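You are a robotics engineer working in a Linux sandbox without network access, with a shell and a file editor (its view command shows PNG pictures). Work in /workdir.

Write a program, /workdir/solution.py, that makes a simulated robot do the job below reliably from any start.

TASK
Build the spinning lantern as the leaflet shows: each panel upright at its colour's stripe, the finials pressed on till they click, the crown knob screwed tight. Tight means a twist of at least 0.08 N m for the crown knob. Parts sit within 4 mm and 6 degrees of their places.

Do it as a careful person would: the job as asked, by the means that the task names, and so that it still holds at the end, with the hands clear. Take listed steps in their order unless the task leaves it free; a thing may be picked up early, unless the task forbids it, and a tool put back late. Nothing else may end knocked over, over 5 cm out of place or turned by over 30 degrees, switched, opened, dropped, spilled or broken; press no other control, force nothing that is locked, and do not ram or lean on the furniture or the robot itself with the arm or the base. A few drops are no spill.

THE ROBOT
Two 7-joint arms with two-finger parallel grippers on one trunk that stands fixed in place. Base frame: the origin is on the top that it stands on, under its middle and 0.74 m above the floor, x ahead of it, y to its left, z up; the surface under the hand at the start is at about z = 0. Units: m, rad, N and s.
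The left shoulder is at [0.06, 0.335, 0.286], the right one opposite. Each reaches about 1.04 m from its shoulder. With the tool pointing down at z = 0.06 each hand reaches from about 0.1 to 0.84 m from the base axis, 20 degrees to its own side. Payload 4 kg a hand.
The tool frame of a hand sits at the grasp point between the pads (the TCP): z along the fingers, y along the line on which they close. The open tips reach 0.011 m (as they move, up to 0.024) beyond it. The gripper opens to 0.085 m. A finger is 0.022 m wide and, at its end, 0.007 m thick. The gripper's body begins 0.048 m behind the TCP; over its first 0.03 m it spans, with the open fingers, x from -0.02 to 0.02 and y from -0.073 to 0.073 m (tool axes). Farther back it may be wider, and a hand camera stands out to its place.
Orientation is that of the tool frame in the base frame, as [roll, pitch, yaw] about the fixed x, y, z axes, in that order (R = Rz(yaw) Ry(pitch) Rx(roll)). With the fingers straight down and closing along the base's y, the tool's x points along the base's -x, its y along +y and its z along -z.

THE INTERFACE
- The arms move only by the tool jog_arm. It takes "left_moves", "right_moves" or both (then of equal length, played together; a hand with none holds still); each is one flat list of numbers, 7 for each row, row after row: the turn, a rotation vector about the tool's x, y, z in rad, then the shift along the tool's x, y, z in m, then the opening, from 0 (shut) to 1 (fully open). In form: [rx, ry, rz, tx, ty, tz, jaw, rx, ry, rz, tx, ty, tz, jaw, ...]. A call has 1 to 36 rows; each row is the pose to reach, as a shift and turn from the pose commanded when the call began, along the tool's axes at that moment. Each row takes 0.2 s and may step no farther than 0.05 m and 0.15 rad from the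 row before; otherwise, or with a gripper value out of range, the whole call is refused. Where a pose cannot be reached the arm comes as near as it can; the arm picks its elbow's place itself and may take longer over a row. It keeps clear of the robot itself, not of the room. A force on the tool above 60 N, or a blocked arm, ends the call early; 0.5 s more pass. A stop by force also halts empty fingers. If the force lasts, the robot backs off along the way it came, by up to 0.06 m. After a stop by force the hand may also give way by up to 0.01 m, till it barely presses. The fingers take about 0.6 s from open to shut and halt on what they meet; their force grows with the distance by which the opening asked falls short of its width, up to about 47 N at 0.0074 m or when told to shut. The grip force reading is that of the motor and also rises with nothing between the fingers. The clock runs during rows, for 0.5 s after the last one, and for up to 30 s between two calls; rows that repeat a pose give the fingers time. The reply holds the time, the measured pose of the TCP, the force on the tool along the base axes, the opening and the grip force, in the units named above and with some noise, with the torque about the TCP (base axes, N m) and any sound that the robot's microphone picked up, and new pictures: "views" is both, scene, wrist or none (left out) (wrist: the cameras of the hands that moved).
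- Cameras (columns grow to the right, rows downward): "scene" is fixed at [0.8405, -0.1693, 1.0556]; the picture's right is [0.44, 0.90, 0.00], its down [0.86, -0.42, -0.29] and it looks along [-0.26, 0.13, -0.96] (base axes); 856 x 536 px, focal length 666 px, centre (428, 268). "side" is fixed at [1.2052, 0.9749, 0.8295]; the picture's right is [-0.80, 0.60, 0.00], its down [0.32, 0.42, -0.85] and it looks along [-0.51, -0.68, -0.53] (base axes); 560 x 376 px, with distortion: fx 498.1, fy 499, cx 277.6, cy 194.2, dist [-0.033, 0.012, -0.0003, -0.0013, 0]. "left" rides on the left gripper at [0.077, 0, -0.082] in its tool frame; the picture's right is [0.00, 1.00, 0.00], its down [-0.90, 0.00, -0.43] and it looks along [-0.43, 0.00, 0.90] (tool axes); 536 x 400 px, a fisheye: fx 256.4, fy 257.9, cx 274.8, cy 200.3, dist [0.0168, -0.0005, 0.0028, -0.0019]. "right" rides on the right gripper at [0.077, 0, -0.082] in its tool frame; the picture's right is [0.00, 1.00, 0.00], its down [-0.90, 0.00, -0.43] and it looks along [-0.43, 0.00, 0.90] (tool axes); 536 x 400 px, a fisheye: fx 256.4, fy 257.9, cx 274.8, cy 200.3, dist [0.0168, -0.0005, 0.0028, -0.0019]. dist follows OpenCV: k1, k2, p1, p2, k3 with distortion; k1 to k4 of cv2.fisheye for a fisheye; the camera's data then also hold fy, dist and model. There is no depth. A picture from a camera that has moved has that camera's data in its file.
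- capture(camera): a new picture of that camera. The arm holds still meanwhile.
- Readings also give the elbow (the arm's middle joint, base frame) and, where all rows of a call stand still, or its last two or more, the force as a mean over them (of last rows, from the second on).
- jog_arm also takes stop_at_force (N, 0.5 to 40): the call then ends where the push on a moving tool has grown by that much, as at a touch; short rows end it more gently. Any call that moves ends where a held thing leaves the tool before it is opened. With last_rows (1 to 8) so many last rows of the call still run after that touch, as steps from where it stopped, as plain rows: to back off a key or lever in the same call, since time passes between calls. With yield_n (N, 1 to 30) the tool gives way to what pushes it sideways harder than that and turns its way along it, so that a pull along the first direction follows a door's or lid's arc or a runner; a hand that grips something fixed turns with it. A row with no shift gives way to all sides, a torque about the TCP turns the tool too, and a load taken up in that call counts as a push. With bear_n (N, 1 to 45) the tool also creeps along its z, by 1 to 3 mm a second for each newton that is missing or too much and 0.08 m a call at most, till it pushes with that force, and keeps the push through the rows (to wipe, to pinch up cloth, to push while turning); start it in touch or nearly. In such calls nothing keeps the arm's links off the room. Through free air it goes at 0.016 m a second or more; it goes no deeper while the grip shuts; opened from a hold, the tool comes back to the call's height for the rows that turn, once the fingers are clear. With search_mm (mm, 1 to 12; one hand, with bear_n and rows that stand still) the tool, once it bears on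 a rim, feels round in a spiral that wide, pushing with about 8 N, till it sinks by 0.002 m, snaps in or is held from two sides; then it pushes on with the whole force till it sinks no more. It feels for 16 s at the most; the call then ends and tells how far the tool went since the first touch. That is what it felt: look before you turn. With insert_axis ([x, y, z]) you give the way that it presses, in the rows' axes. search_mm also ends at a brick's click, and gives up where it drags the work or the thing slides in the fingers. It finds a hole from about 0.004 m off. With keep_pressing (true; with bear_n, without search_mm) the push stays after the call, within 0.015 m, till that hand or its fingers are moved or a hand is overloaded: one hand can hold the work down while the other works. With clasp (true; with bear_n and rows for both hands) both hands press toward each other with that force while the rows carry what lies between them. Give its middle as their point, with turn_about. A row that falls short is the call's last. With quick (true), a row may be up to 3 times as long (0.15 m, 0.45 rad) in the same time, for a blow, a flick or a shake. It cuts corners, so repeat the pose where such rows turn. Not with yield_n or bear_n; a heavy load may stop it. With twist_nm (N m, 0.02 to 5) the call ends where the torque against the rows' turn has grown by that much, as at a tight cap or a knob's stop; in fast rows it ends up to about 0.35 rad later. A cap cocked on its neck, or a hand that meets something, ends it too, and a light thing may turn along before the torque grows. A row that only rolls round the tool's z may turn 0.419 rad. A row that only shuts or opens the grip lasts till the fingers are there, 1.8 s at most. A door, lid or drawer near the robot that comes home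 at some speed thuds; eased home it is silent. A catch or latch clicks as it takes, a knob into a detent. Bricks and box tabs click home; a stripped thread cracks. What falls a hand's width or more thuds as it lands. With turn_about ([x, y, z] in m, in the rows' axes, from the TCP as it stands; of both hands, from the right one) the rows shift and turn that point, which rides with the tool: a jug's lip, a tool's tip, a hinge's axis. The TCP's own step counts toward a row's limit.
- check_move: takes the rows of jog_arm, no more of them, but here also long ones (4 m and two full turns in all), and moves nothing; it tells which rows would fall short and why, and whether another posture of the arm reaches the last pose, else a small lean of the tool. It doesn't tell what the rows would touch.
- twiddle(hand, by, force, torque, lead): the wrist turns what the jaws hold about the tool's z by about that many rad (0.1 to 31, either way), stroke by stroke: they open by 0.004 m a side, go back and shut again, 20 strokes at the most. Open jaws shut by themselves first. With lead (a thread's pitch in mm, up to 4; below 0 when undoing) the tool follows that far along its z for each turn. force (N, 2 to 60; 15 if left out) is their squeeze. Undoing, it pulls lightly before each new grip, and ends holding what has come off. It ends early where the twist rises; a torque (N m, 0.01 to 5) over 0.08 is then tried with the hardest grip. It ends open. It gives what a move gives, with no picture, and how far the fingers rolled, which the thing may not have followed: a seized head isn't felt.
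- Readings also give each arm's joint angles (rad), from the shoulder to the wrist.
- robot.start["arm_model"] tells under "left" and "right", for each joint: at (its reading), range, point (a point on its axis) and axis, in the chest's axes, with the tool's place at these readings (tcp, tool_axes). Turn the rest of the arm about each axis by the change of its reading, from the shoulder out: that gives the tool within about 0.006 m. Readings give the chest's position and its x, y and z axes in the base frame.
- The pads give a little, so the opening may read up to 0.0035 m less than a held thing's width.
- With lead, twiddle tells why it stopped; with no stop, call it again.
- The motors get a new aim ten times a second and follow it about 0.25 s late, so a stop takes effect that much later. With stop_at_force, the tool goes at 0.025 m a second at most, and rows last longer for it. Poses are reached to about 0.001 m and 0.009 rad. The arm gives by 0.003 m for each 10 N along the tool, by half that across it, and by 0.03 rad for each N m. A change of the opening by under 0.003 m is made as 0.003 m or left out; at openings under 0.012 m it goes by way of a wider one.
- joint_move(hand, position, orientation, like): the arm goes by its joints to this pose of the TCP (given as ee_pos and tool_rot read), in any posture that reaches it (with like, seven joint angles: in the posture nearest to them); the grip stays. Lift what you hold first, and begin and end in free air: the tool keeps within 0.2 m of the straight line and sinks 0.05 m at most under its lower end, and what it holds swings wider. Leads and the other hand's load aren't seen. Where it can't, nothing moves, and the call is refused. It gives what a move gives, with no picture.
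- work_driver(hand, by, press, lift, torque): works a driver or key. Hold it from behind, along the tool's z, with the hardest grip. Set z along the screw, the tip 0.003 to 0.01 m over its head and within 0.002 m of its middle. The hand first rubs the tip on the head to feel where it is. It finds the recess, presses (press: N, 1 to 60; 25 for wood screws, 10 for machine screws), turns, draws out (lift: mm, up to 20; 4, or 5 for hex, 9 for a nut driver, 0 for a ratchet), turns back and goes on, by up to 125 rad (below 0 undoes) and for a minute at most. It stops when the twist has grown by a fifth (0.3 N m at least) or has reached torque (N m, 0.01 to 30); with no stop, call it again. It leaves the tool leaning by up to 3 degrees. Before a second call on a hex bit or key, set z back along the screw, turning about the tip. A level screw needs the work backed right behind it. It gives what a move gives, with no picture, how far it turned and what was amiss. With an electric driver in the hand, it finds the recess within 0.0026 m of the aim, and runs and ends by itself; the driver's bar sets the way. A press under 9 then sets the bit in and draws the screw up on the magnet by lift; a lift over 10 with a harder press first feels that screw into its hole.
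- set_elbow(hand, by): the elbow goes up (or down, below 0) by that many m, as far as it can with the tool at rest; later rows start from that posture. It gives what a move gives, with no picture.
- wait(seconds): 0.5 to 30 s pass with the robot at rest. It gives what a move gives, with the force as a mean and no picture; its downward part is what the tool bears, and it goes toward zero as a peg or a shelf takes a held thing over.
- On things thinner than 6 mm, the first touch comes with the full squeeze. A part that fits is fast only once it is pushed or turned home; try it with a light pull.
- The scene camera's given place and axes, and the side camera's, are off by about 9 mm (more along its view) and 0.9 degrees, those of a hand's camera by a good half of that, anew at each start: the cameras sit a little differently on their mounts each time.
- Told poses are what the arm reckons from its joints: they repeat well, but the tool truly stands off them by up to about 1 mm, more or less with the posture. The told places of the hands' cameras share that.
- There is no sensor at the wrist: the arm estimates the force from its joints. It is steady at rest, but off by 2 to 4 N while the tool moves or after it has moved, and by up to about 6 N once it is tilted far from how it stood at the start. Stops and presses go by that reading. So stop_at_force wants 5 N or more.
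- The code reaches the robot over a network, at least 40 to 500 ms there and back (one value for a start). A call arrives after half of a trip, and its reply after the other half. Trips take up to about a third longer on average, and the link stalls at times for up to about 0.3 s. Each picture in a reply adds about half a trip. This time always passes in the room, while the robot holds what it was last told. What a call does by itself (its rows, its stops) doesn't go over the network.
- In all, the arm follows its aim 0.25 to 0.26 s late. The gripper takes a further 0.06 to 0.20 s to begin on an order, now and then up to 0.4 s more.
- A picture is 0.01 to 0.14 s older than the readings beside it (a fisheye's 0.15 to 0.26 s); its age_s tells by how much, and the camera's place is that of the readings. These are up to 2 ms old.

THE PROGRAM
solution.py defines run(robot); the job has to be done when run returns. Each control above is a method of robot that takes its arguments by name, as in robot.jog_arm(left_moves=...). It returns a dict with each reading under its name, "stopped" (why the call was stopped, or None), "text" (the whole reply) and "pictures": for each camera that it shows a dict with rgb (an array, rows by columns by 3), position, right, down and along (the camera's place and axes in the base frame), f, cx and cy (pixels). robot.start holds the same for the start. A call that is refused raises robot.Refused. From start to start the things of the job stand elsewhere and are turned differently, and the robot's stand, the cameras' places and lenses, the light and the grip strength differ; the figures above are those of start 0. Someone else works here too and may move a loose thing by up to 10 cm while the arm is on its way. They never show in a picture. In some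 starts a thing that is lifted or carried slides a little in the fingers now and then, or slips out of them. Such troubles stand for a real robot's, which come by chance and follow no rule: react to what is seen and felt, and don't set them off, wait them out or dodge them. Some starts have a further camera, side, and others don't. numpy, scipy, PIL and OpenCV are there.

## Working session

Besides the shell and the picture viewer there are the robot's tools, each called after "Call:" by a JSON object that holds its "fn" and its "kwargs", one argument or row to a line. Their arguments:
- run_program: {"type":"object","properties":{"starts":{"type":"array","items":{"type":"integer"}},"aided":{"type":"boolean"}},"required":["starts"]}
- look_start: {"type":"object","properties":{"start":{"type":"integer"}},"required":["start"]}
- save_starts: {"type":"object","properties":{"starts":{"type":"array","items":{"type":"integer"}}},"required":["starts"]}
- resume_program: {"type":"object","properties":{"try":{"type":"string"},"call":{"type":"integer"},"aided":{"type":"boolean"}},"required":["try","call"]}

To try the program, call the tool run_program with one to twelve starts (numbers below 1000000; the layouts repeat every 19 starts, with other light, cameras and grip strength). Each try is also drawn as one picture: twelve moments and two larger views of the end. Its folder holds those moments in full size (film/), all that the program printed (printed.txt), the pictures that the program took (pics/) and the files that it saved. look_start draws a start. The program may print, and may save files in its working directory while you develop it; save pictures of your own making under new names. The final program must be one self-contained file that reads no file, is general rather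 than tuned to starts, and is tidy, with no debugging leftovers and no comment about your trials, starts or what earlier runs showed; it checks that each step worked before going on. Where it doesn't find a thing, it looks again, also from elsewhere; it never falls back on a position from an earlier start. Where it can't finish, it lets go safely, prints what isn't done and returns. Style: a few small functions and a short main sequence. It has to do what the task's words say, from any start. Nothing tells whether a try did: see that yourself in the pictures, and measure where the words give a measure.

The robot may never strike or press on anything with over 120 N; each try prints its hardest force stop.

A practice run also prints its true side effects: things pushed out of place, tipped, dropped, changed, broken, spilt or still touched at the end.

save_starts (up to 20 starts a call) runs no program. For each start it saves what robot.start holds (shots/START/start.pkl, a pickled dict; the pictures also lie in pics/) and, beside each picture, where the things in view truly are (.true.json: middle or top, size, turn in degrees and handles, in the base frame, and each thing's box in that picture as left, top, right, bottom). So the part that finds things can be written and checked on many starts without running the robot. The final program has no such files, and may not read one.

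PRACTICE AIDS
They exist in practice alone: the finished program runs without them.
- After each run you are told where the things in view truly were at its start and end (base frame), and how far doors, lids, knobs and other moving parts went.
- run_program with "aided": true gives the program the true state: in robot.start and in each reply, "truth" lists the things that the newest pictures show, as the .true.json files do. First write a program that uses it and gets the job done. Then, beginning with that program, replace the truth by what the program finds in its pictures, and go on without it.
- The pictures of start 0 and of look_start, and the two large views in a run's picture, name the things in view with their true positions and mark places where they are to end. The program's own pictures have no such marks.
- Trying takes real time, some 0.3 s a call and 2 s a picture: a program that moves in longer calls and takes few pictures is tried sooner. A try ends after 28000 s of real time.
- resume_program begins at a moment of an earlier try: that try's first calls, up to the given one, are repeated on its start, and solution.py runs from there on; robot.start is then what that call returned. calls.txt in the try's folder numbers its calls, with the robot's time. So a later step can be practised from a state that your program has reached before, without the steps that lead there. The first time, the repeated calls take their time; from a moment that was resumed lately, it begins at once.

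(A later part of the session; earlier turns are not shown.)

View /tmp/m0.png

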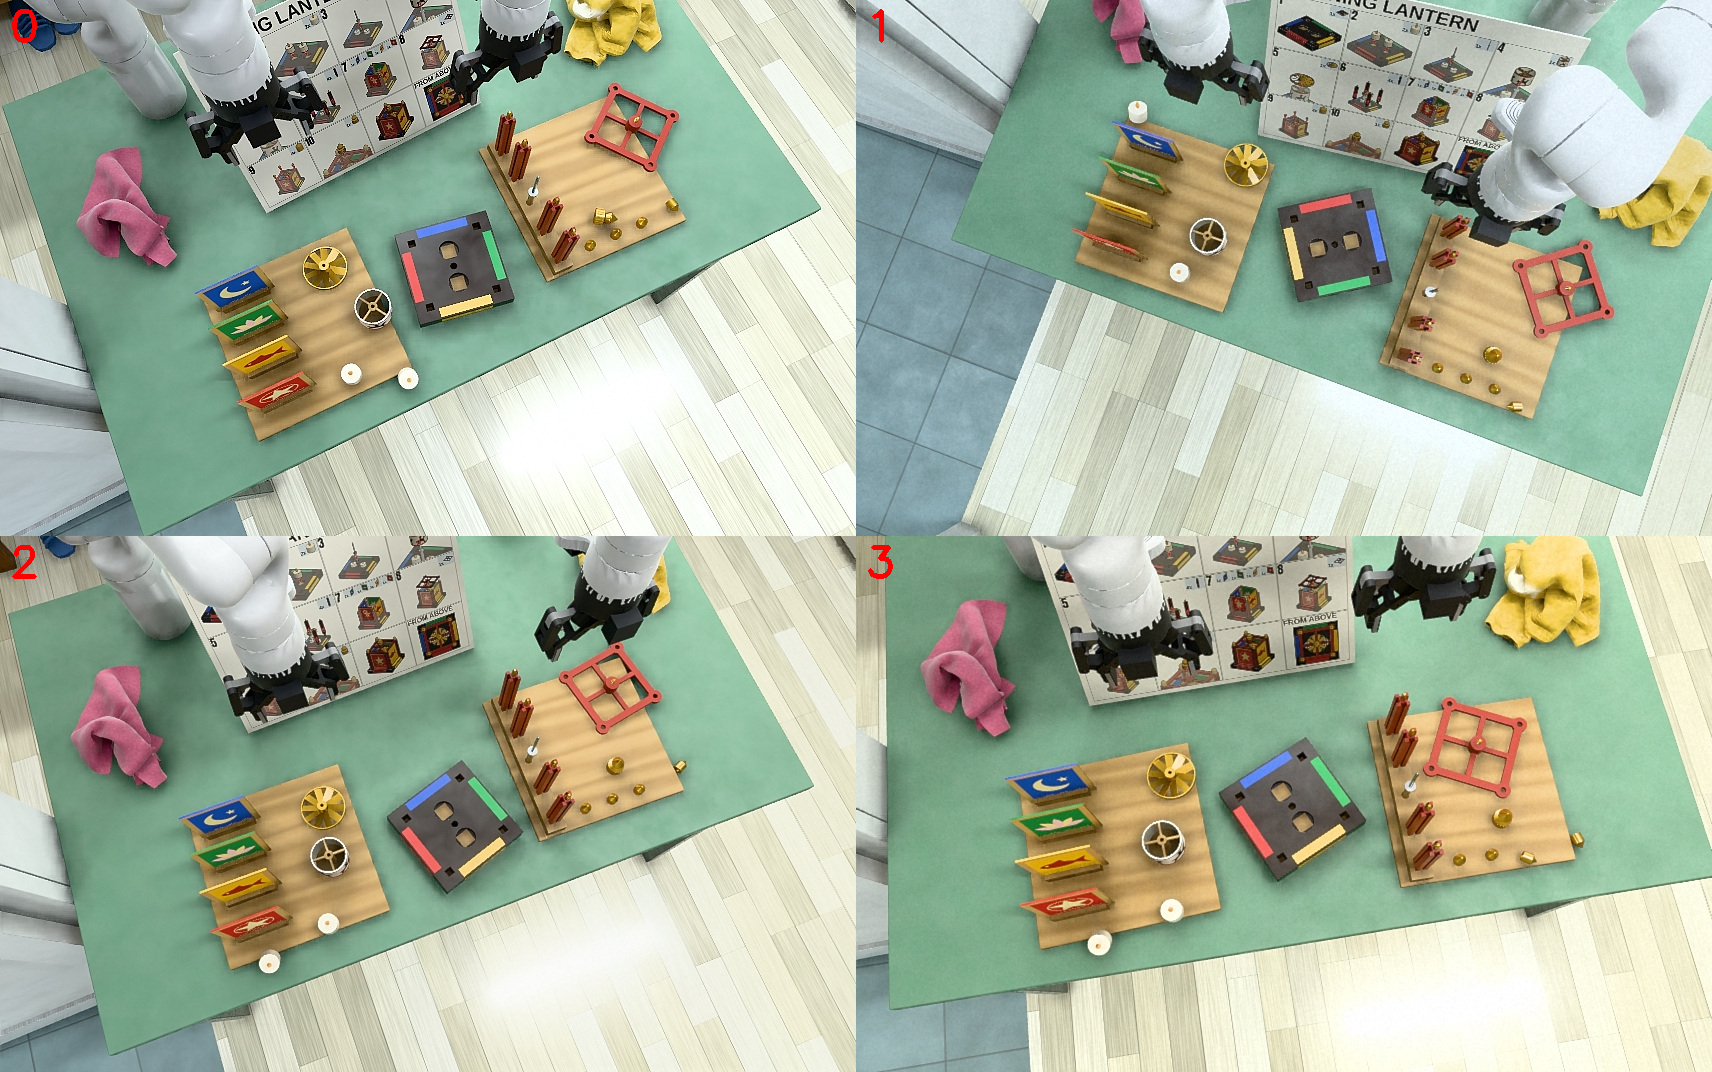

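View /tmp/m1.png

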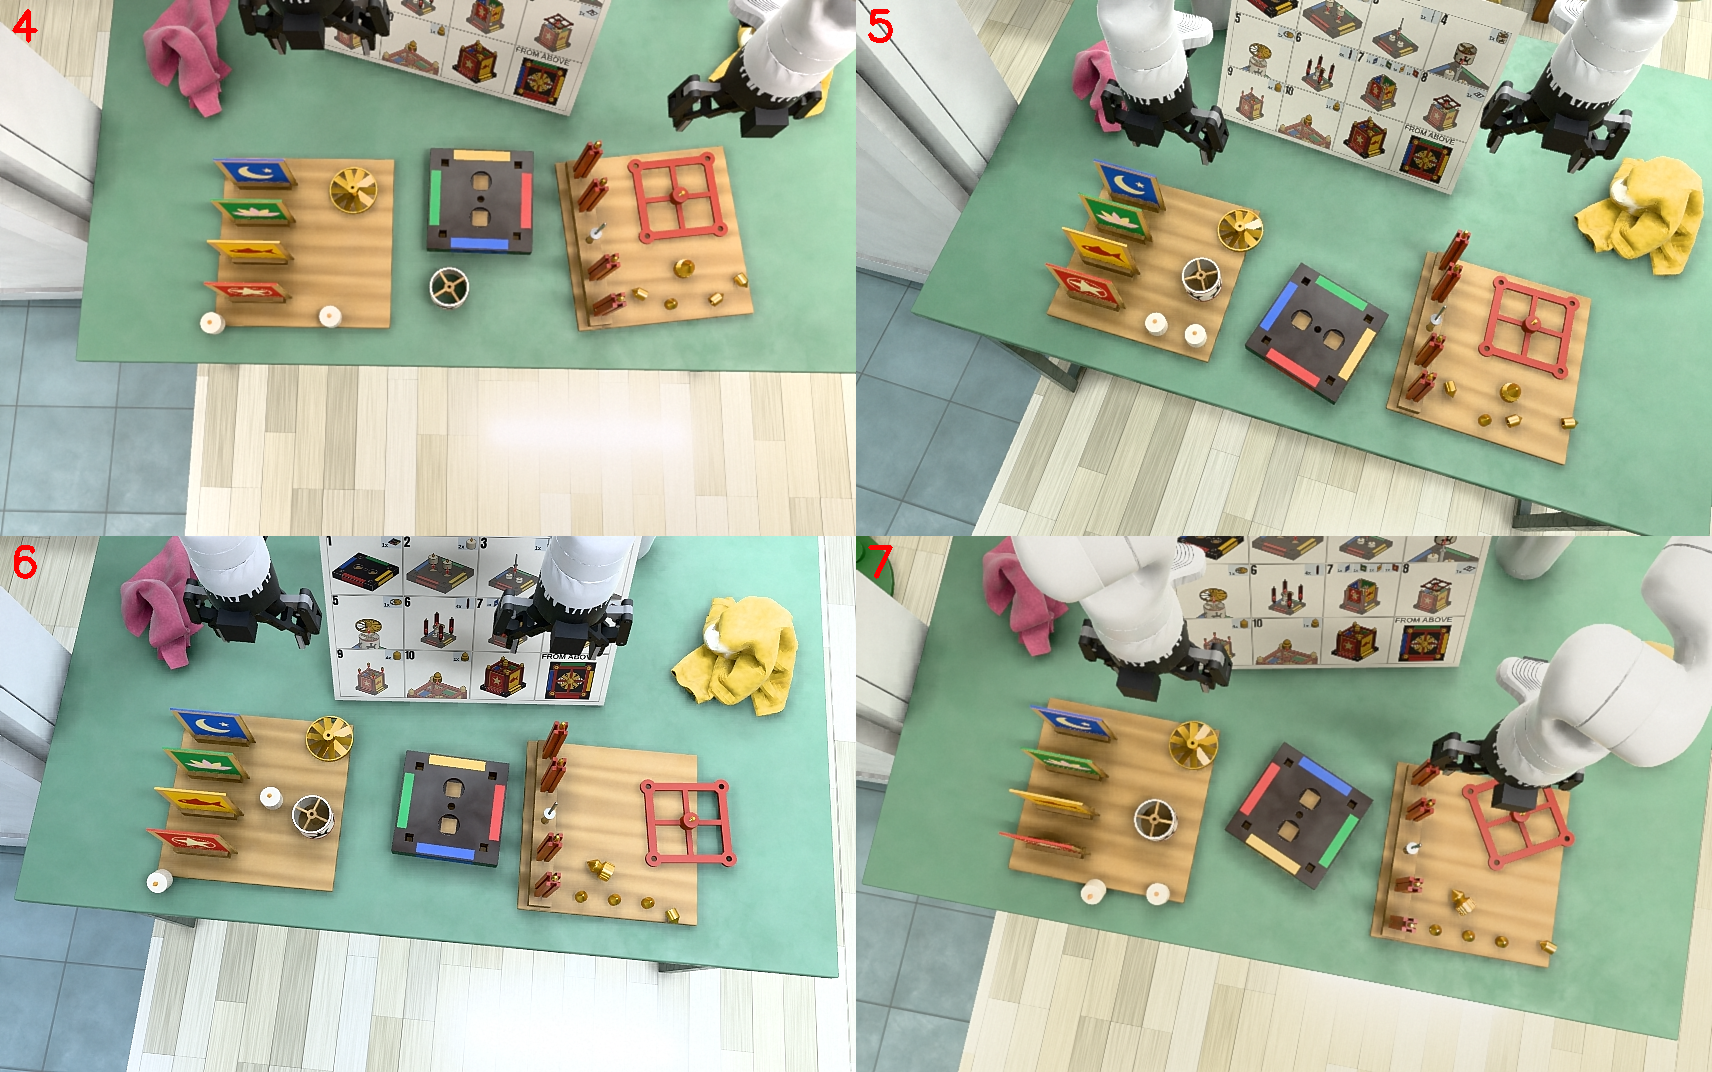

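View /tmp/m2.png

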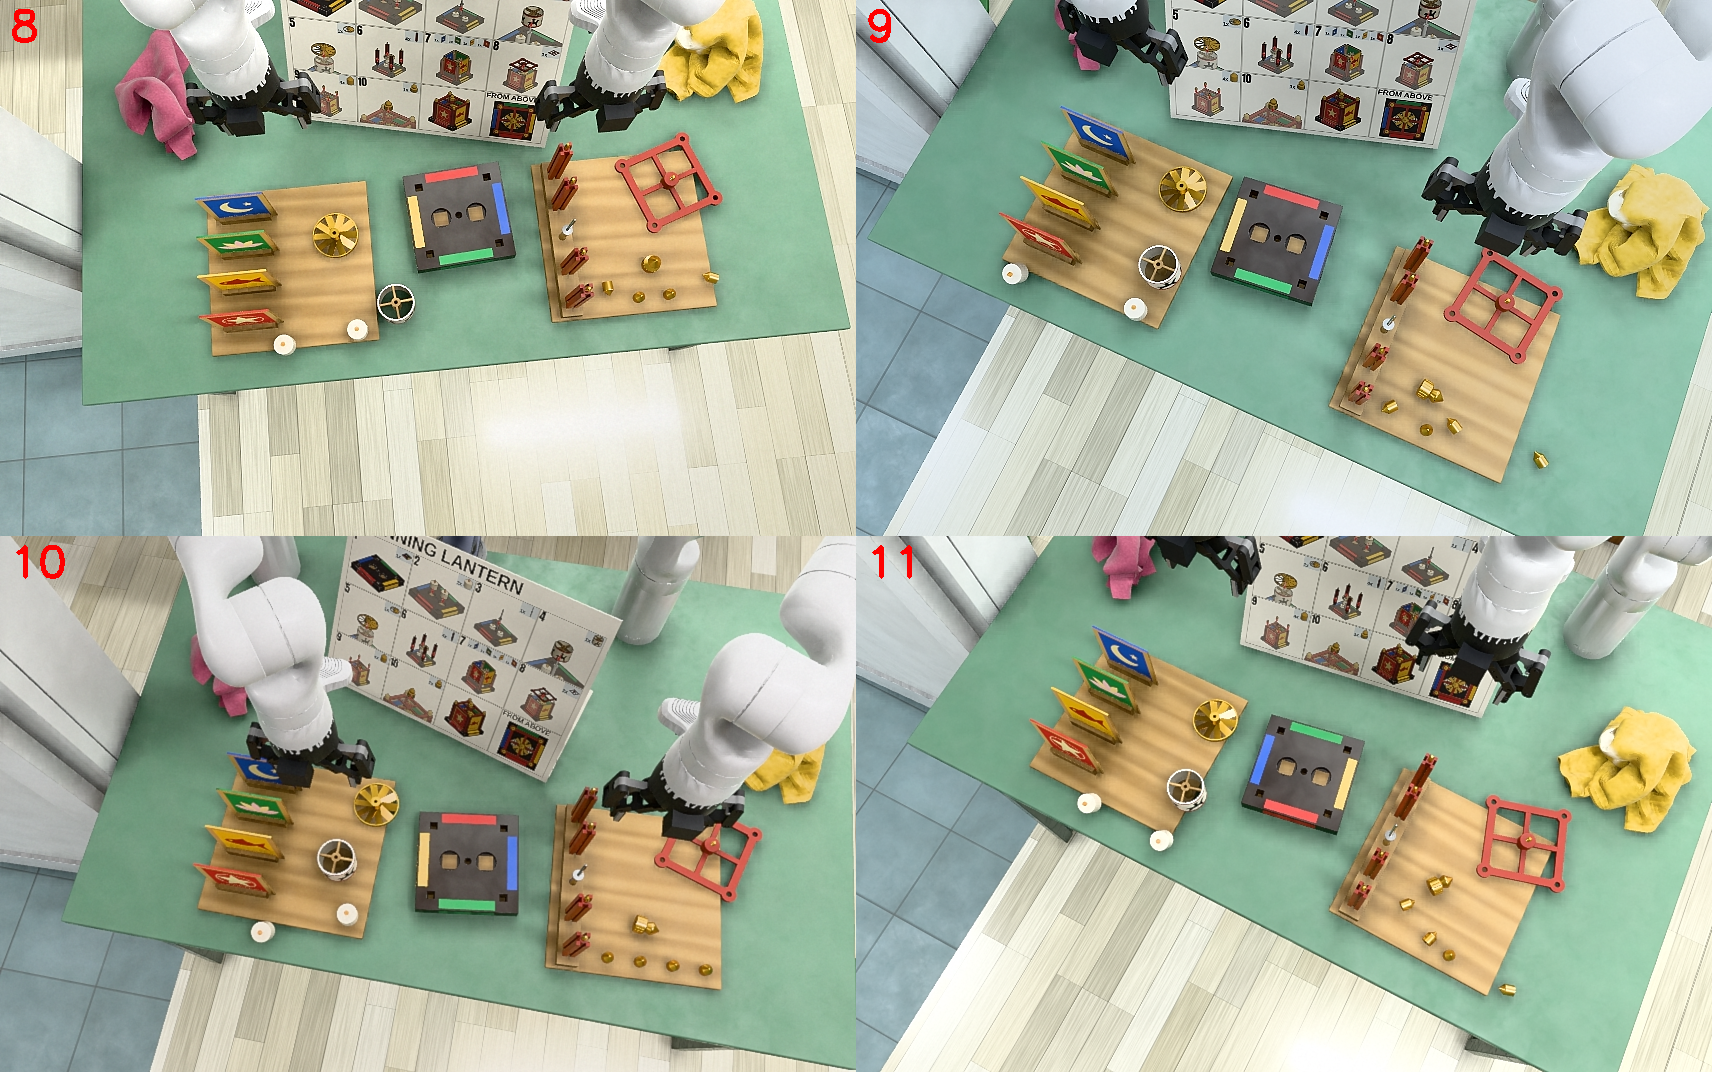

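View /tmp/m3.png

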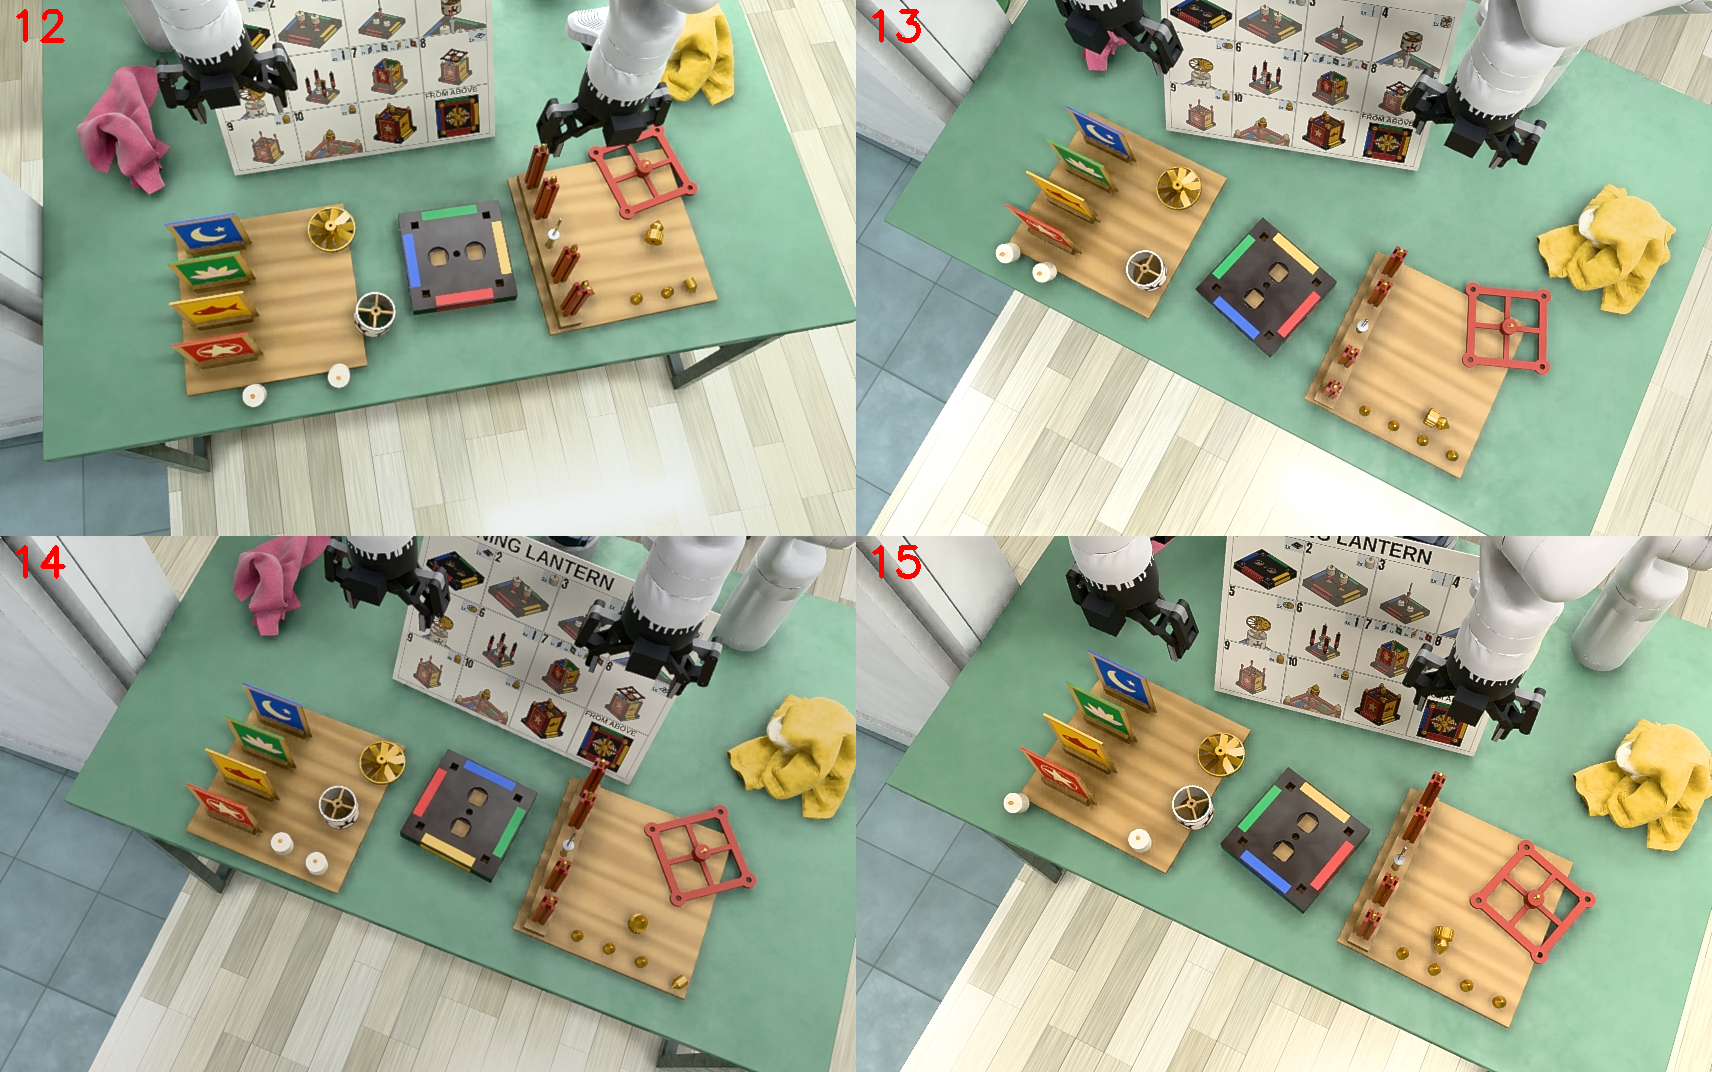

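View /tmp/m4.png

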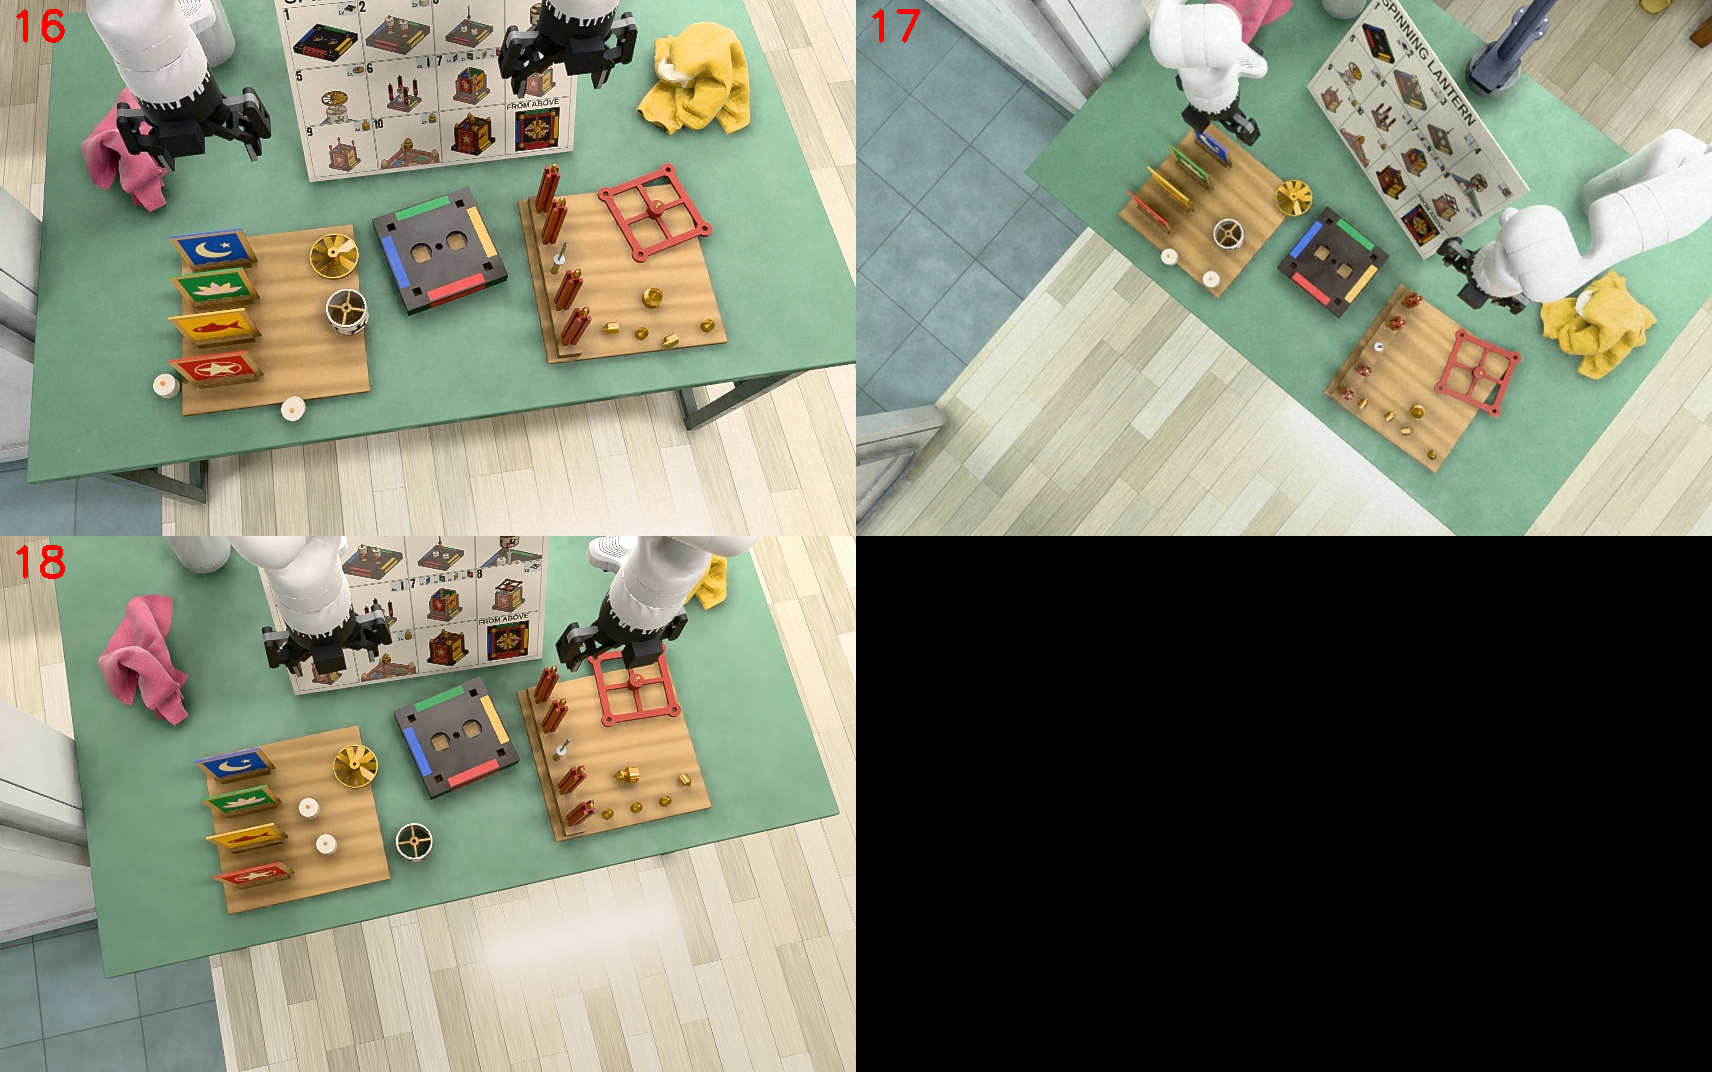

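```bash
cd /workdir; cat > /tmp/tr.py <<'E'
import json,glob
from collections import defaultdict
D=defaultdict(list)
for i in range(19):
    seen={}
    for f in glob.glob(f'shots/{i}/pics/*.true.json'):
        for t in json.load(open(f))['things']:
            seen[(t['name'],tuple(t['centre']))]=t
    for (n,c),t in seen.items(): D[n].append((i,t))
for n,l in D.items():
    print(n,l[0][1]['size'], [k for k in l[0][1]])
    if n in('grooved post','yellow lantern panel','green lantern panel','blue lantern panel'): l=l[:4]
    print('  '+'; '.join(f"{i}:{t['centre'][0]*1e3:.0f},{t['centre'][1]*1e3:.0f},{t['centre'][2]*1e3:.0f} y{t['yaw']:.0f} t{t['tilt']}" for i,t in l))
E
python3 /tmp/tr.py
```

```text
lantern plinth [0.156, 0.156, 0.026] ['name', 'centre', 'size', 'yaw', 'tilt', 'foot_top_z', 'box']
  0:578,-2,13 y-10 t0; 1:541,108,13 y-58 t0; 2:605,13,13 y18 t0; 3:555,4,13 y25 t0; 4:502,2,13 y179 t0; 5:606,13,13 y74 t0; 6:556,81,13 y177 t0; 7:534,61,13 y-23 t0; 8:513,113,13 y-86 t0; 9:503,75,13 y-84 t0; 10:552,107,13 y-82 t0; 11:510,9,13 y100 t0; 12:555,77,13 y89 t0; 13:568,111,13 y165 t0; 14:546,14,13 y-7 t0; 15:570,19,13 y165 t0; 16:499,2,13 y103 t0; 17:498,-2,13 y90 t0; 18:493,22,13 y101 t0
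battery tea light [0.03, 0.03, 0.022] ['name', 'centre', 'size', 'yaw', 'tilt', 'foot_top_z', 'box']
  0:665,-220,19 y90 t0; 0:707,-144,15 y28 t20; 1:444,-274,16 y33 t27; 1:669,-111,19 y-17 t0; 2:704,-327,16 y-134 t25; 2:683,-226,19 y95 t0; 3:678,-187,19 y-101 t0; 3:705,-293,16 y168 t24; 4:681,-216,19 y-13 t0; 4:693,-388,19 y-105 t0; 5:665,-220,19 y90 t0; 5:665,-158,19 y90 t0; 6:704,-330,16 y43 t25; 6:567,-186,19 y36 t0; 7:697,-208,16 y-35 t27; 7:683,-116,19 y99 t0; 8:678,-61,19 y-95 t0; 8:690,-174,19 y-96 t0; 9:683,-69,19 y-29 t0; 9:706,-256,15 y-27 t21; 10:712,-179,14 y100 t16; 10:665,-58,19 y90 t0; 11:705,-267,16 y1 t23; 11:706,-137,15 y19 t22; 12:705,-122,16 y-44 t24; 12:712,-243,14 y155 t16; 13:704,-277,16 y-13 t24; 13:705,-210,16 y71 t24; 14:693,-232,19 y-177 t0; 14:703,-170,19 y43 t0; 15:695,-384,15 y20 t21; 15:670,-186,19 y22 t0; 16:647,-403,11 y-113 t0; 16:705,-230,15 y-89 t21; 17:693,-253,19 y-31 t0; 17:675,-162,19 y0 t0; 18:622,-217,19 y-172 t0; 18:559,-233,19 y95 t0
lantern spindle [0.016, 0.016, 0.119] ['name', 'centre', 'size', 'yaw', 'tilt', 'foot_top_z', 'box']
  0:534,159,68 y89 t0; 1:565,270,68 y90 t0; 2:547,165,68 y89 t0; 3:565,170,68 y90 t0; 4:563,162,68 y97 t0; 5:556,171,68 y89 t0; 6:565,220,68 y90 t0; 7:555,222,68 y91 t0; 8:565,270,68 y90 t0; 9:565,270,68 y90 t0; 10:556,269,68 y93 t0; 11:556,171,68 y88 t0; 12:565,216,68 y92 t0; 13:565,270,68 y90 t0; 14:557,168,68 y88 t0; 15:552,168,68 y88 t0; 16:563,162,68 y89 t0; 17:573,164,68 y94 t0; 18:565,170,68 y90 t0
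picture drum [0.057, 0.054, 0.04] ['name', 'centre', 'size', 'yaw', 'tilt', 'foot_top_z', 'box']
  0:588,-147,28 y-58 t0; 1:600,-87,28 y91 t0; 2:587,-190,28 y90 t0; 3:581,-187,28 y94 t0; 4:637,-44,20 y-147 t0; 5:581,-176,28 y-149 t0; 6:592,-118,28 y161 t0; 7:581,-139,28 y90 t0; 8:644,2,20 y96 t0; 9:614,-62,28 y-177 t0; 10:587,-90,28 y90 t0; 11:621,-138,28 y-76 t0; 12:627,-59,25 y-104 t10; 13:632,-64,28 y90 t0; 14:612,-173,28 y-177 t0; 15:594,-136,28 y-138 t0; 16:582,-142,28 y-16 t0; 17:587,-190,28 y90 t0; 18:649,-82,20 y-4 t0
vane wheel [0.074, 0.071, 0.02] ['name', 'centre', 'size', 'yaw', 'tilt', 'foot_top_z', 'box']
  0:487,-190,18 y90 t0; 1:466,-74,18 y86 t0; 2:501,-176,18 y71 t0; 3:476,-166,18 y-178 t0; 4:487,-190,18 y90 t0; 5:479,-149,18 y95 t0; 6:463,-113,18 y-22 t0; 7:460,-111,18 y47 t0; 8:523,-85,18 y88 t0; 9:487,-90,18 y90 t0; 10:482,-52,18 y-124 t0; 11:492,-160,18 y-145 t0; 12:478,-103,18 y-52 t0; 13:487,-90,18 y90 t0; 14:513,-144,18 y-165 t0; 15:495,-141,18 y162 t0; 16:486,-153,18 y159 t0; 17:448,-142,18 y-159 t0; 18:505,-148,18 y44 t0
grooved post [0.018, 0.018, 0.143] ['name', 'centre', 'size', 'yaw', 'tilt', 'foot_top_z', 'box']
  0:638,156,82 y89 t0; 0:586,157,82 y89 t0; 0:482,160,82 y89 t0; 0:430,161,82 y89 t0
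red lantern panel [0.098, 0.003, 0.105] ['name', 'centre', 'size', 'yaw', 'tilt', 'foot_top_z', 'box']
  0:650,-325,61 y90 t2; 1:666,-220,61 y91 t2; 2:650,-325,61 y90 t2; 3:653,-317,61 y94 t2; 4:650,-325,61 y90 t2; 5:650,-325,61 y90 t2; 6:650,-275,61 y90 t2; 7:644,-274,61 y90 t2; 8:650,-225,61 y90 t2; 9:650,-225,61 y90 t2; 10:650,-225,61 y90 t2; 11:650,-325,61 y90 t2; 12:650,-275,61 y90 t2; 13:650,-225,61 y90 t2; 14:683,-320,61 y89 t2; 15:642,-325,61 y87 t2; 16:648,-318,61 y89 t2; 17:650,-325,61 y90 t2; 18:650,-325,61 y90 t2
yellow lantern panel [0.098, 0.003, 0.105] ['name', 'centre', 'size', 'yaw', 'tilt', 'foot_top_z', 'box']
  0:592,-325,61 y90 t2; 1:608,-222,61 y91 t2; 2:592,-325,61 y90 t2; 3:595,-321,61 y94 t2
green lantern panel [0.098, 0.003, 0.105] ['name', 'centre', 'size', 'yaw', 'tilt', 'foot_top_z', 'box']
  0:534,-325,61 y90 t2; 1:550,-223,61 y91 t2; 2:534,-325,61 y90 t2; 3:537,-325,61 y94 t2
blue lantern panel [0.098, 0.003, 0.105] ['name', 'centre', 'size', 'yaw', 'tilt', 'foot_top_z', 'box']
  0:476,-325,61 y90 t2; 1:492,-224,61 y91 t2; 2:476,-325,61 y90 t2; 3:479,-328,61 y94 t2
roof frame [0.133, 0.133, 0.03] ['name', 'centre', 'size', 'yaw', 'tilt', 'foot_top_z', 'box']
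  0:482,391,23 y-143 t5; 1:480,479,23 y-144 t0; 2:468,355,23 y-79 t0; 3:503,294,23 y63 t0; 4:491,299,23 y97 t0; 5:504,317,23 y89 t0; 6:544,434,23 y-85 t0; 7:472,377,23 y-151 t0; 8:488,456,23 y19 t0; 9:455,416,23 y-100 t0; 10:459,475,23 y71 t0; 11:456,361,23 y15 t0; 12:461,394,23 y-168 t0; 13:456,472,23 y-159 t0; 14:480,359,23 y-144 t0; 15:510,364,23 y70 t0; 16:483,337,23 y104 t0; 17:486,347,23 y-73 t0; 18:466,333,23 y87 t0
corner finial [0.016, 0.016, 0.022] ['name', 'centre', 'size', 'yaw', 'tilt', 'foot_top_z', 'box']
  0:641,216,19 y89 t0; 1:670,330,19 y90 t0; 2:653,223,19 y89 t0; 3:670,230,19 y90 t0; 4:639,234,16 y-116 t90; 5:635,221,16 y26 t90; 6:670,280,19 y90 t0; 7:660,283,19 y91 t0; 8:652,332,16 y1 t90; 9:663,318,16 y-44 t90; 10:658,335,19 y93 t0; 11:624,240,16 y-129 t89; 12:643,258,16 y60 t90; 13:670,330,19 y90 t0; 14:664,225,19 y88 t0; 15:659,224,19 y88 t0; 16:656,224,16 y-94 t90; 17:669,214,16 y-173 t90; 18:670,230,19 y90 t0
```

```bash
mkdir -p /workdir/dev; cd /workdir; cat > dev/base0.py <<'E'
import numpy as np, cv2, pickle, time
from scipy.spatial.transform import Rotation as Rot
def A(*a): return np.array(a,float)
def unit(v): return np.asarray(v,float)/np.linalg.norm(v)
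def Rz(a): return Rot.from_euler('z',a).as_matrix()
def Ry(a): return Rot.from_euler('y',a).as_matrix()
def Rx(a): return Rot.from_euler('x',a).as_matrix()
DOWN=np.diag([-1.,1,-1])
CAMP=A(0.077,0,-0.082); CAMR=np.array([[0,1,0],[-0.9027,0,-0.4303],[-0.4303,0,0.9027]]).T
class Arm:
    def __init__(s,robot,name):
        s.r=robot;s.n=name;s.upd(robot.start);s.jaw=1.0
    def upd(s,d):
        s.d=d;s.p=np.array(d[s.n+'_ee_pos']);s.R=Rot.from_euler('xyz',d[s.n+'_tool_rot']).as_matrix();s.q=np.array(d[s.n+'_joint angles'])
    def go(s,p,R=None,jaw=None,step=0.04,**kw):
        R=s.R if R is None else R
        if jaw is not None: s.jaw=jaw
        dp=s.R.T@(np.array(p)-s.p); rv=Rot.from_matrix(s.R.T@R).as_rotvec()
        n=int(max(1,np.ceil(np.linalg.norm(dp)/step),np.ceil(np.linalg.norm(rv)/0.14)))
        if n>34:
            s.go((s.p+p)/2,s.R@Rot.from_rotvec(rv/2).as_matrix(),step=step,**kw); return s.go(p,R,step=step,**kw)
        rows=[]
        for k in list(range(1,n+1))+[n]: rows+=list(rv*k/n)+list(dp*k/n)+[s.jaw]
        d=s.r.jog_arm(**{s.n+'_moves':[float(x) for x in rows]},**kw); s.upd(d)
        print(s.n,'go',np.round(p,4),'err',np.round((s.p-p)*1e3,1),np.round(Rot.from_matrix(s.R@R.T).as_rotvec(),4),d['stopped'],'q',s.q,'F',d[s.n+'_ft_force'],'t',d['time'])
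        return d
    def snap(s):
        return s.r.capture(camera=s.n)
    def look(s,target,R,dist):
        c=np.array(target)-dist*(R@CAMR[:,2]); s.go(c-R@CAMP,R); return s.snap()
E
python3 - <<'E'
import json,numpy as np
c=json.load(open('/workdir/shots/0/pics/000_scene.json'))
def bp(u,v,z):
    d=np.array(c['along'])+np.array(c['right'])*(u-c['cx'])/c['f']+np.array(c['down'])*(v-c['cy'])/c['f']
    p=np.array(c['position']); return p+d*(z-p[2])/d[2]
print(bp(268,212,0),bp(480,103,0))
for z in (.1,.15,.2,.25): print(bp(172,55,z))
for u,v in [(3,104),(820,209),(140,535)]: print(bp(u,v,0))
E
cat dev/base0.py > solution.py; cat >> solution.py <<'E'
def run(robot):
    L=Arm(robot,'left');R=Arm(robot,'right')
    R.go(A(.40,-.40,.35),DOWN); L.go(A(.45,.42,.35),DOWN)
    print(robot.capture(camera='scene')['text'])
    L.go(A(.5,.1,.33),DOWN)
    d=L.go(L.p,Rz(0.3)@DOWN)
    d=L.go(L.p,DOWN)
    print(d['text']); print(d.keys())
    L.look(A(.578,0,.02),DOWN,.32)
    L.look(A(.578,0,.02),DOWN,.2)
    L.go(A(.5,.1,.33),DOWN)
    Rl=Ry(np.radians(65))@DOWN
    L.go(A(.45,.1,.30),Rl)
    for y in (.1,0,-.1):
        L.look(A(.26,y,.13),Rl,.26)
    L.go(A(.45,.1,.33),Rl)
    L.go(A(.45,.3,.33),DOWN)
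E
```

```text
[ 0.34232295 -0.22890243  0.        ] [0.31437286 0.19157318 0.        ]
[ 0.05910717 -0.26133993  0.1       ]
[ 0.0999921  -0.25652411  0.15      ]
[ 0.14087703 -0.25170829  0.2       ]
[ 0.18176196 -0.24689247  0.25      ]
[-0.05925291 -0.57756804  0.        ]
[0.75021156 0.61822277 0.        ]
[ 0.73500725 -0.59133127  0.        ]
```

```bash
cd /workdir; cat dev/base0.py > solution.py; cat >> solution.py <<'E'
def run(robot):
    L=Arm(robot,'left');R=Arm(robot,'right')
    R.go(A(.40,-.45,.35),DOWN); L.go(A(.45,.42,.35),DOWN)
    print(robot.capture(camera='scene')['text'])
    d=L.go(A(.5,.1,.33),DOWN)
    print(d['text']); print(d.keys())
    L.look(A(.578,0,.02),DOWN,.32)
    L.look(A(.578,0,.02),DOWN,.22)
    L.go(A(.5,.1,.33),DOWN)
    L.go(L.p,Rz(1.6)@DOWN)
    L.go(L.p,Rz(3.14)@DOWN)
    Rl=Ry(np.radians(25))@Rz(3.14)@DOWN
    L.go(A(.45,.1,.33),Rl)
    for x,z in ((.295,.06),(.225,.18)):
      for y in (.08,-.11):
        L.look(A(x,y,z),Rl,.2)
    L.go(A(.45,.1,.33),Rl)
    L.go(A(.45,.3,.33),Rz(3)@DOWN)
E
```

```text
(no output)
```

Call:
{"fn": "run_program", "kwargs": {
  "starts": [0]
}}

```text
start 0: the program ran to its end; ended at 36 s after 22 calls; force stops 0; side effects: none; picture: runs/002_start0/film.png
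truly, at the start (base frame, m): lantern plinth middle [0.578, -0.002, 0.013], turned -10.0 degrees; battery tea light middle [0.665, -0.22, 0.019], turned 90.0 degrees; battery tea light middle [0.707, -0.144, 0.015], turned 28.0 degrees; lantern spindle middle [0.534, 0.159, 0.068], turned 89.0 degrees; picture drum middle [0.588, -0.147, 0.028], turned -58.0 degrees; vane wheel middle [0.487, -0.19, 0.018], turned 90.0 degrees; grooved post middle [0.638, 0.156, 0.082], turned 89.0 degrees; grooved post middle [0.586, 0.157, 0.082], turned 89.0 degrees; grooved post middle [0.482, 0.16, 0.082], turned 89.0 degrees; grooved post middle [0.43, 0.161, 0.082], turned 89.0 degrees; red lantern panel middle [0.65, -0.325, 0.061], turned 90.0 degrees; yellow lantern panel middle [0.592, -0.325, 0.061], turned 90.0 degrees; green lantern panel middle [0.534, -0.325, 0.061], turned 90.0 degrees; blue lantern panel middle [0.476, -0.325, 0.061], turned 90.0 degrees; roof frame middle [0.482, 0.391, 0.023], turned -143.0 degrees; corner finial middle [0.641, 0.216, 0.019], turned 89.0 degrees
truly, at the end (base frame, m): lantern plinth middle [0.578, -0.002, 0.013], turned -10.0 degrees; battery tea light middle [0.665, -0.22, 0.019], turned 90.0 degrees; battery tea light middle [0.707, -0.144, 0.015], turned 28.0 degrees; lantern spindle middle [0.534, 0.159, 0.068], turned 89.0 degrees; picture drum middle [0.588, -0.147, 0.028], turned -58.0 degrees; vane wheel middle [0.487, -0.19, 0.018], turned 90.0 degrees; grooved post middle [0.638, 0.156, 0.082], turned 89.0 degrees; grooved post middle [0.586, 0.157, 0.082], turned 89.0 degrees; grooved post middle [0.482, 0.16, 0.082], turned 89.0 degrees; grooved post middle [0.43, 0.161, 0.082], turned 89.0 degrees; red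 lantern panel middle [0.65, -0.325, 0.061], turned 90.0 degrees; yellow lantern panel middle [0.592, -0.325, 0.061], turned 90.0 degrees; green lantern panel middle [0.534, -0.325, 0.061], turned 90.0 degrees; blue lantern panel middle [0.476, -0.325, 0.061], turned 90.0 degrees; roof frame middle [0.482, 0.391, 0.023], turned -143.0 degrees; corner finial middle [0.641, 0.216, 0.019], turned 89.0 degrees
w a turn about the tool's z of: [1.222, -5.934]
chest position: [0.0002, -0.0, 0.2857]
chest axes: [[1.0, -0.0001, 0.0], [0.0001, 1.0, 0.0], [0.0, 0.0, 1.0]]
dict_keys(['stopped', 'text', 'time', 'left_ee_pos', 'left_tool_rot', 'left_ft_force', 'left_moment', 'left_finger_gap', 'left_gripper_force', 'left_joint angles', 'left_elbow', 'right_ee_pos', 'right_tool_rot', 'right_ft_force', 'right_moment', 'right_finger_gap', 'right_gripper_force', 'right_joint angles', 'right_elbow', "left joints allow a turn about the tool's z of", 'chest position', 'chest axes', 'pictures'])
left go [0.5173 0.     0.2269] err [-0.6  0.4 -0.1] [-0.0004  0.     -0.0006] None q [ 0.244  0.805 -0.838  1.145  0.572  1.419  2.143] F [3.1, -0.2, -2.8] t 9.9
left go [0.5603 0.     0.1366] err [ 0.5  0.5 -0.2] [-0.0004  0.     -0.0006] None q [ 0.248  0.962 -0.777  1.124  0.641  1.286  2.175] F [1.1, -2.4, 0.7] t 11.7
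left go [0.5  0.1  0.33] err [-0.5 -0.5  0.9] [-0.0016 -0.002  -0.0006] None q [ 0.01   0.593 -0.909  1.178  0.457  1.569  2.314] F [1.3, -0.5, -0.3] t 14.1
left go [0.4995 0.0995 0.3309] err [ 0.4  0.5 -0.2] [0.0069 0.0038 0.0056] None q [ 0.18   0.511 -0.543  1.175  0.258  1.527  0.859] F [2.8, -1.0, -0.5] t 17.3
left go [0.4999 0.1    0.3307] err [ 0.  -0.1  0. ] [-0.0036  0.002  -0.0004] None q [ 0.361  0.463 -0.197  1.192  0.084  1.497 -0.543] F [2.4, -0.4, 0.1] t 20.4
left go [0.45 0.1  0.33] err [ 0.2 -0.1  0.1] [-0.0008 -0.0013 -0.0049] None q [ 0.314  0.663 -0.225  0.946 -0.077  1.923 -0.525] F [3.5, -0.1, 1.2] t 22.1
left go [0.3449 0.08   0.1455] err [-0.1 -0.4 -0.3] [0.0003 0.0017 0.0036] None q [ 0.365  0.644 -0.272  1.641 -0.091  1.239 -0.572] F [3.4, -0.5, 0.2] t 24.2
left go [ 0.3449 -0.11    0.1455] err [-0.8 -0.6 -0.2] [ 0.0021 -0.0033 -0.0012] None q [ 0.691  0.885 -0.267  1.136 -0.126  1.421 -0.853] F [2.5, -0.1, -0.8] t 26.5
left go [0.2749 0.08   0.2655] err [ 0.5  0.7 -0.2] [-0.0008 -0.0023  0.0031] None q [ 0.41   0.365 -0.291  1.663 -0.175  1.466 -0.653] F [1.7, -1.2, 0.7] t 28.9
left go [ 0.2749 -0.11    0.2655] err [-0.7 -0.7  0.3] [-0.0008  0.0057  0.0001] None q [ 0.747  0.675 -0.309  1.152 -0.18   1.578 -0.991] F [1.9, -1.1, -0.5] t 31.0
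left go [0.45 0.1  0.33] err [1.  1.1 0.2] [-0.0008 -0.0003 -0.0049] None q [ 0.309  0.667 -0.236  0.941 -0.072  1.929 -0.529] F [1.8, -3.1, -0.9] t 33.8
left go [0.45 0.3  0.33] err [-0.9 -0.4 -0.1] [ 0.0036 -0.0005  0.0006] None q [-0.094  0.204 -0.216  1.56   0.049  1.381  0.016] F [2.3, 0.0, 1.2] t 35.8
```

```bash
cd /workdir; ls runs/002_start0 runs/002_start0/pics; cat runs/002_start0/calls.txt | cut -c1-200| head -8; sed -n 1,60p runs/002_start0/printed.txt | cut -c1-200| grep -v "go \[" 
```

```text
runs/002_start0:
calls.txt
film
film.png
pics
printed.txt
solution.py

runs/002_start0/pics:
000_left.json
000_left.png
000_right.json
000_right.png
000_scene.json
000_scene.png
000_side.json
000_side.png
004_scene.json
004_scene.png
007_left.json
007_left.png
010_left.json
010_left.png
018_left.json
018_left.png
020_left.json
020_left.png
022_left.json
022_left.png
025_left.json
025_left.png
1 2.4 s jog_arm
2 5.1 s jog_arm
3 5.3 s capture
4 8.3 s jog_arm
5 9.9 s jog_arm
6 10.1 s capture
7 11.7 s jog_arm
8 11.9 s capture
taken
time: 8.3
left_ee_pos: [0.5003, 0.0991, 0.3288]
left_tool_rot: [3.142, 0.0, 3.141]
left_ft_force: [0.9, 0.3, -0.7]
left_moment: [-0.15, 0.14, 0.11]
left_finger_gap: 0.0852
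left_gripper_force: 0.1
left_joint angles: [0.003, 0.604, -0.93, 1.178, 0.473, 1.573, 2.304]
left_elbow: [0.295, 0.3371, 0.6349]
right_ee_pos: [0.3996, -0.4505, 0.3503]
right_tool_rot: [3.14, 0.002, 3.142]
right_ft_force: [0.7, 0.7, 0.7]
right_moment: [-0.12, 0.46, 0.02]
right_finger_gap: 0.0852
right_gripper_force: 0.1
right_joint angles: [-1.326, 0.387, -1.393, 1.569, 0.38, 1.504, 3.063]
right_elbow: [0.0868, -0.481, 0.678]
left joints allow a turn about the tool's z of: [1.222, -5.934]
chest position: [0.0002, -0.0, 0.2857]
chest axes: [[1.0, -0.0001, 0.0], [0.0001, 1.0, 0.0], [0.0, 0.0, 1.0]]
dict_keys(['stopped', 'text', 'time', 'left_ee_pos', 'left_tool_rot', 'left_ft_force', 'left_moment', 'left_finger_gap', 'left_gripper_force', 'left_joint angles', 'left_elbow', 'right_ee_pos', 'right
```

```bash
cd /workdir; cat > dev/mont.py <<'E'
import sys,cv2,numpy as np
# usage: mont.py out scale cols files...   (file may be path:x0,y0,x1,y1)
out,sc,cols=sys.argv[1],float(sys.argv[2]),int(sys.argv[3])
ims=[]
for f in sys.argv[4:]:
    c=None
    if ':' in f: f,c=f.split(':'); c=[int(v) for v in c.split(',')]
    im=cv2.imread(f)
    if c: im=im[c[1]:c[3],c[0]:c[2]]
    im=cv2.resize(im,None,fx=sc,fy=sc,interpolation=cv2.INTER_CUBIC if sc>1 else cv2.INTER_AREA)
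    cv2.putText(im,f.split('/')[-1][:-4],(3,14),0,0.5,(255,0,255),1)
    ims.append(im)
h=max(i.shape[0] for i in ims);w=max(i.shape[1] for i in ims)
rows=(len(ims)+cols-1)//cols
G=np.zeros((rows*h,cols*w,3),np.uint8)
for k,i in enumerate(ims): G[k//cols*h:k//cols*h+i.shape[0],k%cols*w:k%cols*w+i.shape[1]]=i
cv2.imwrite(out,G)
E
python3 - <<'E'
import cv2,numpy as np
P='/workdir/runs/002_start0/pics/'
ims=[cv2.resize(cv2.rotate(cv2.imread(P+f'{k}_left.png'),cv2.ROTATE_180),None,fx=1.7,fy=1.7,interpolation=cv2.INTER_CUBIC)[120:] for k in ('025','022','020','018')]
cv2.imwrite('/tmp/a.png',np.vstack([np.hstack(ims[:2]),np.hstack(ims[2:])]))
E
python3 dev/mont.py /tmp/b.png 1.6 2 runs/002_start0/pics/{007,010}_left.png
```

```text
(no output)
```

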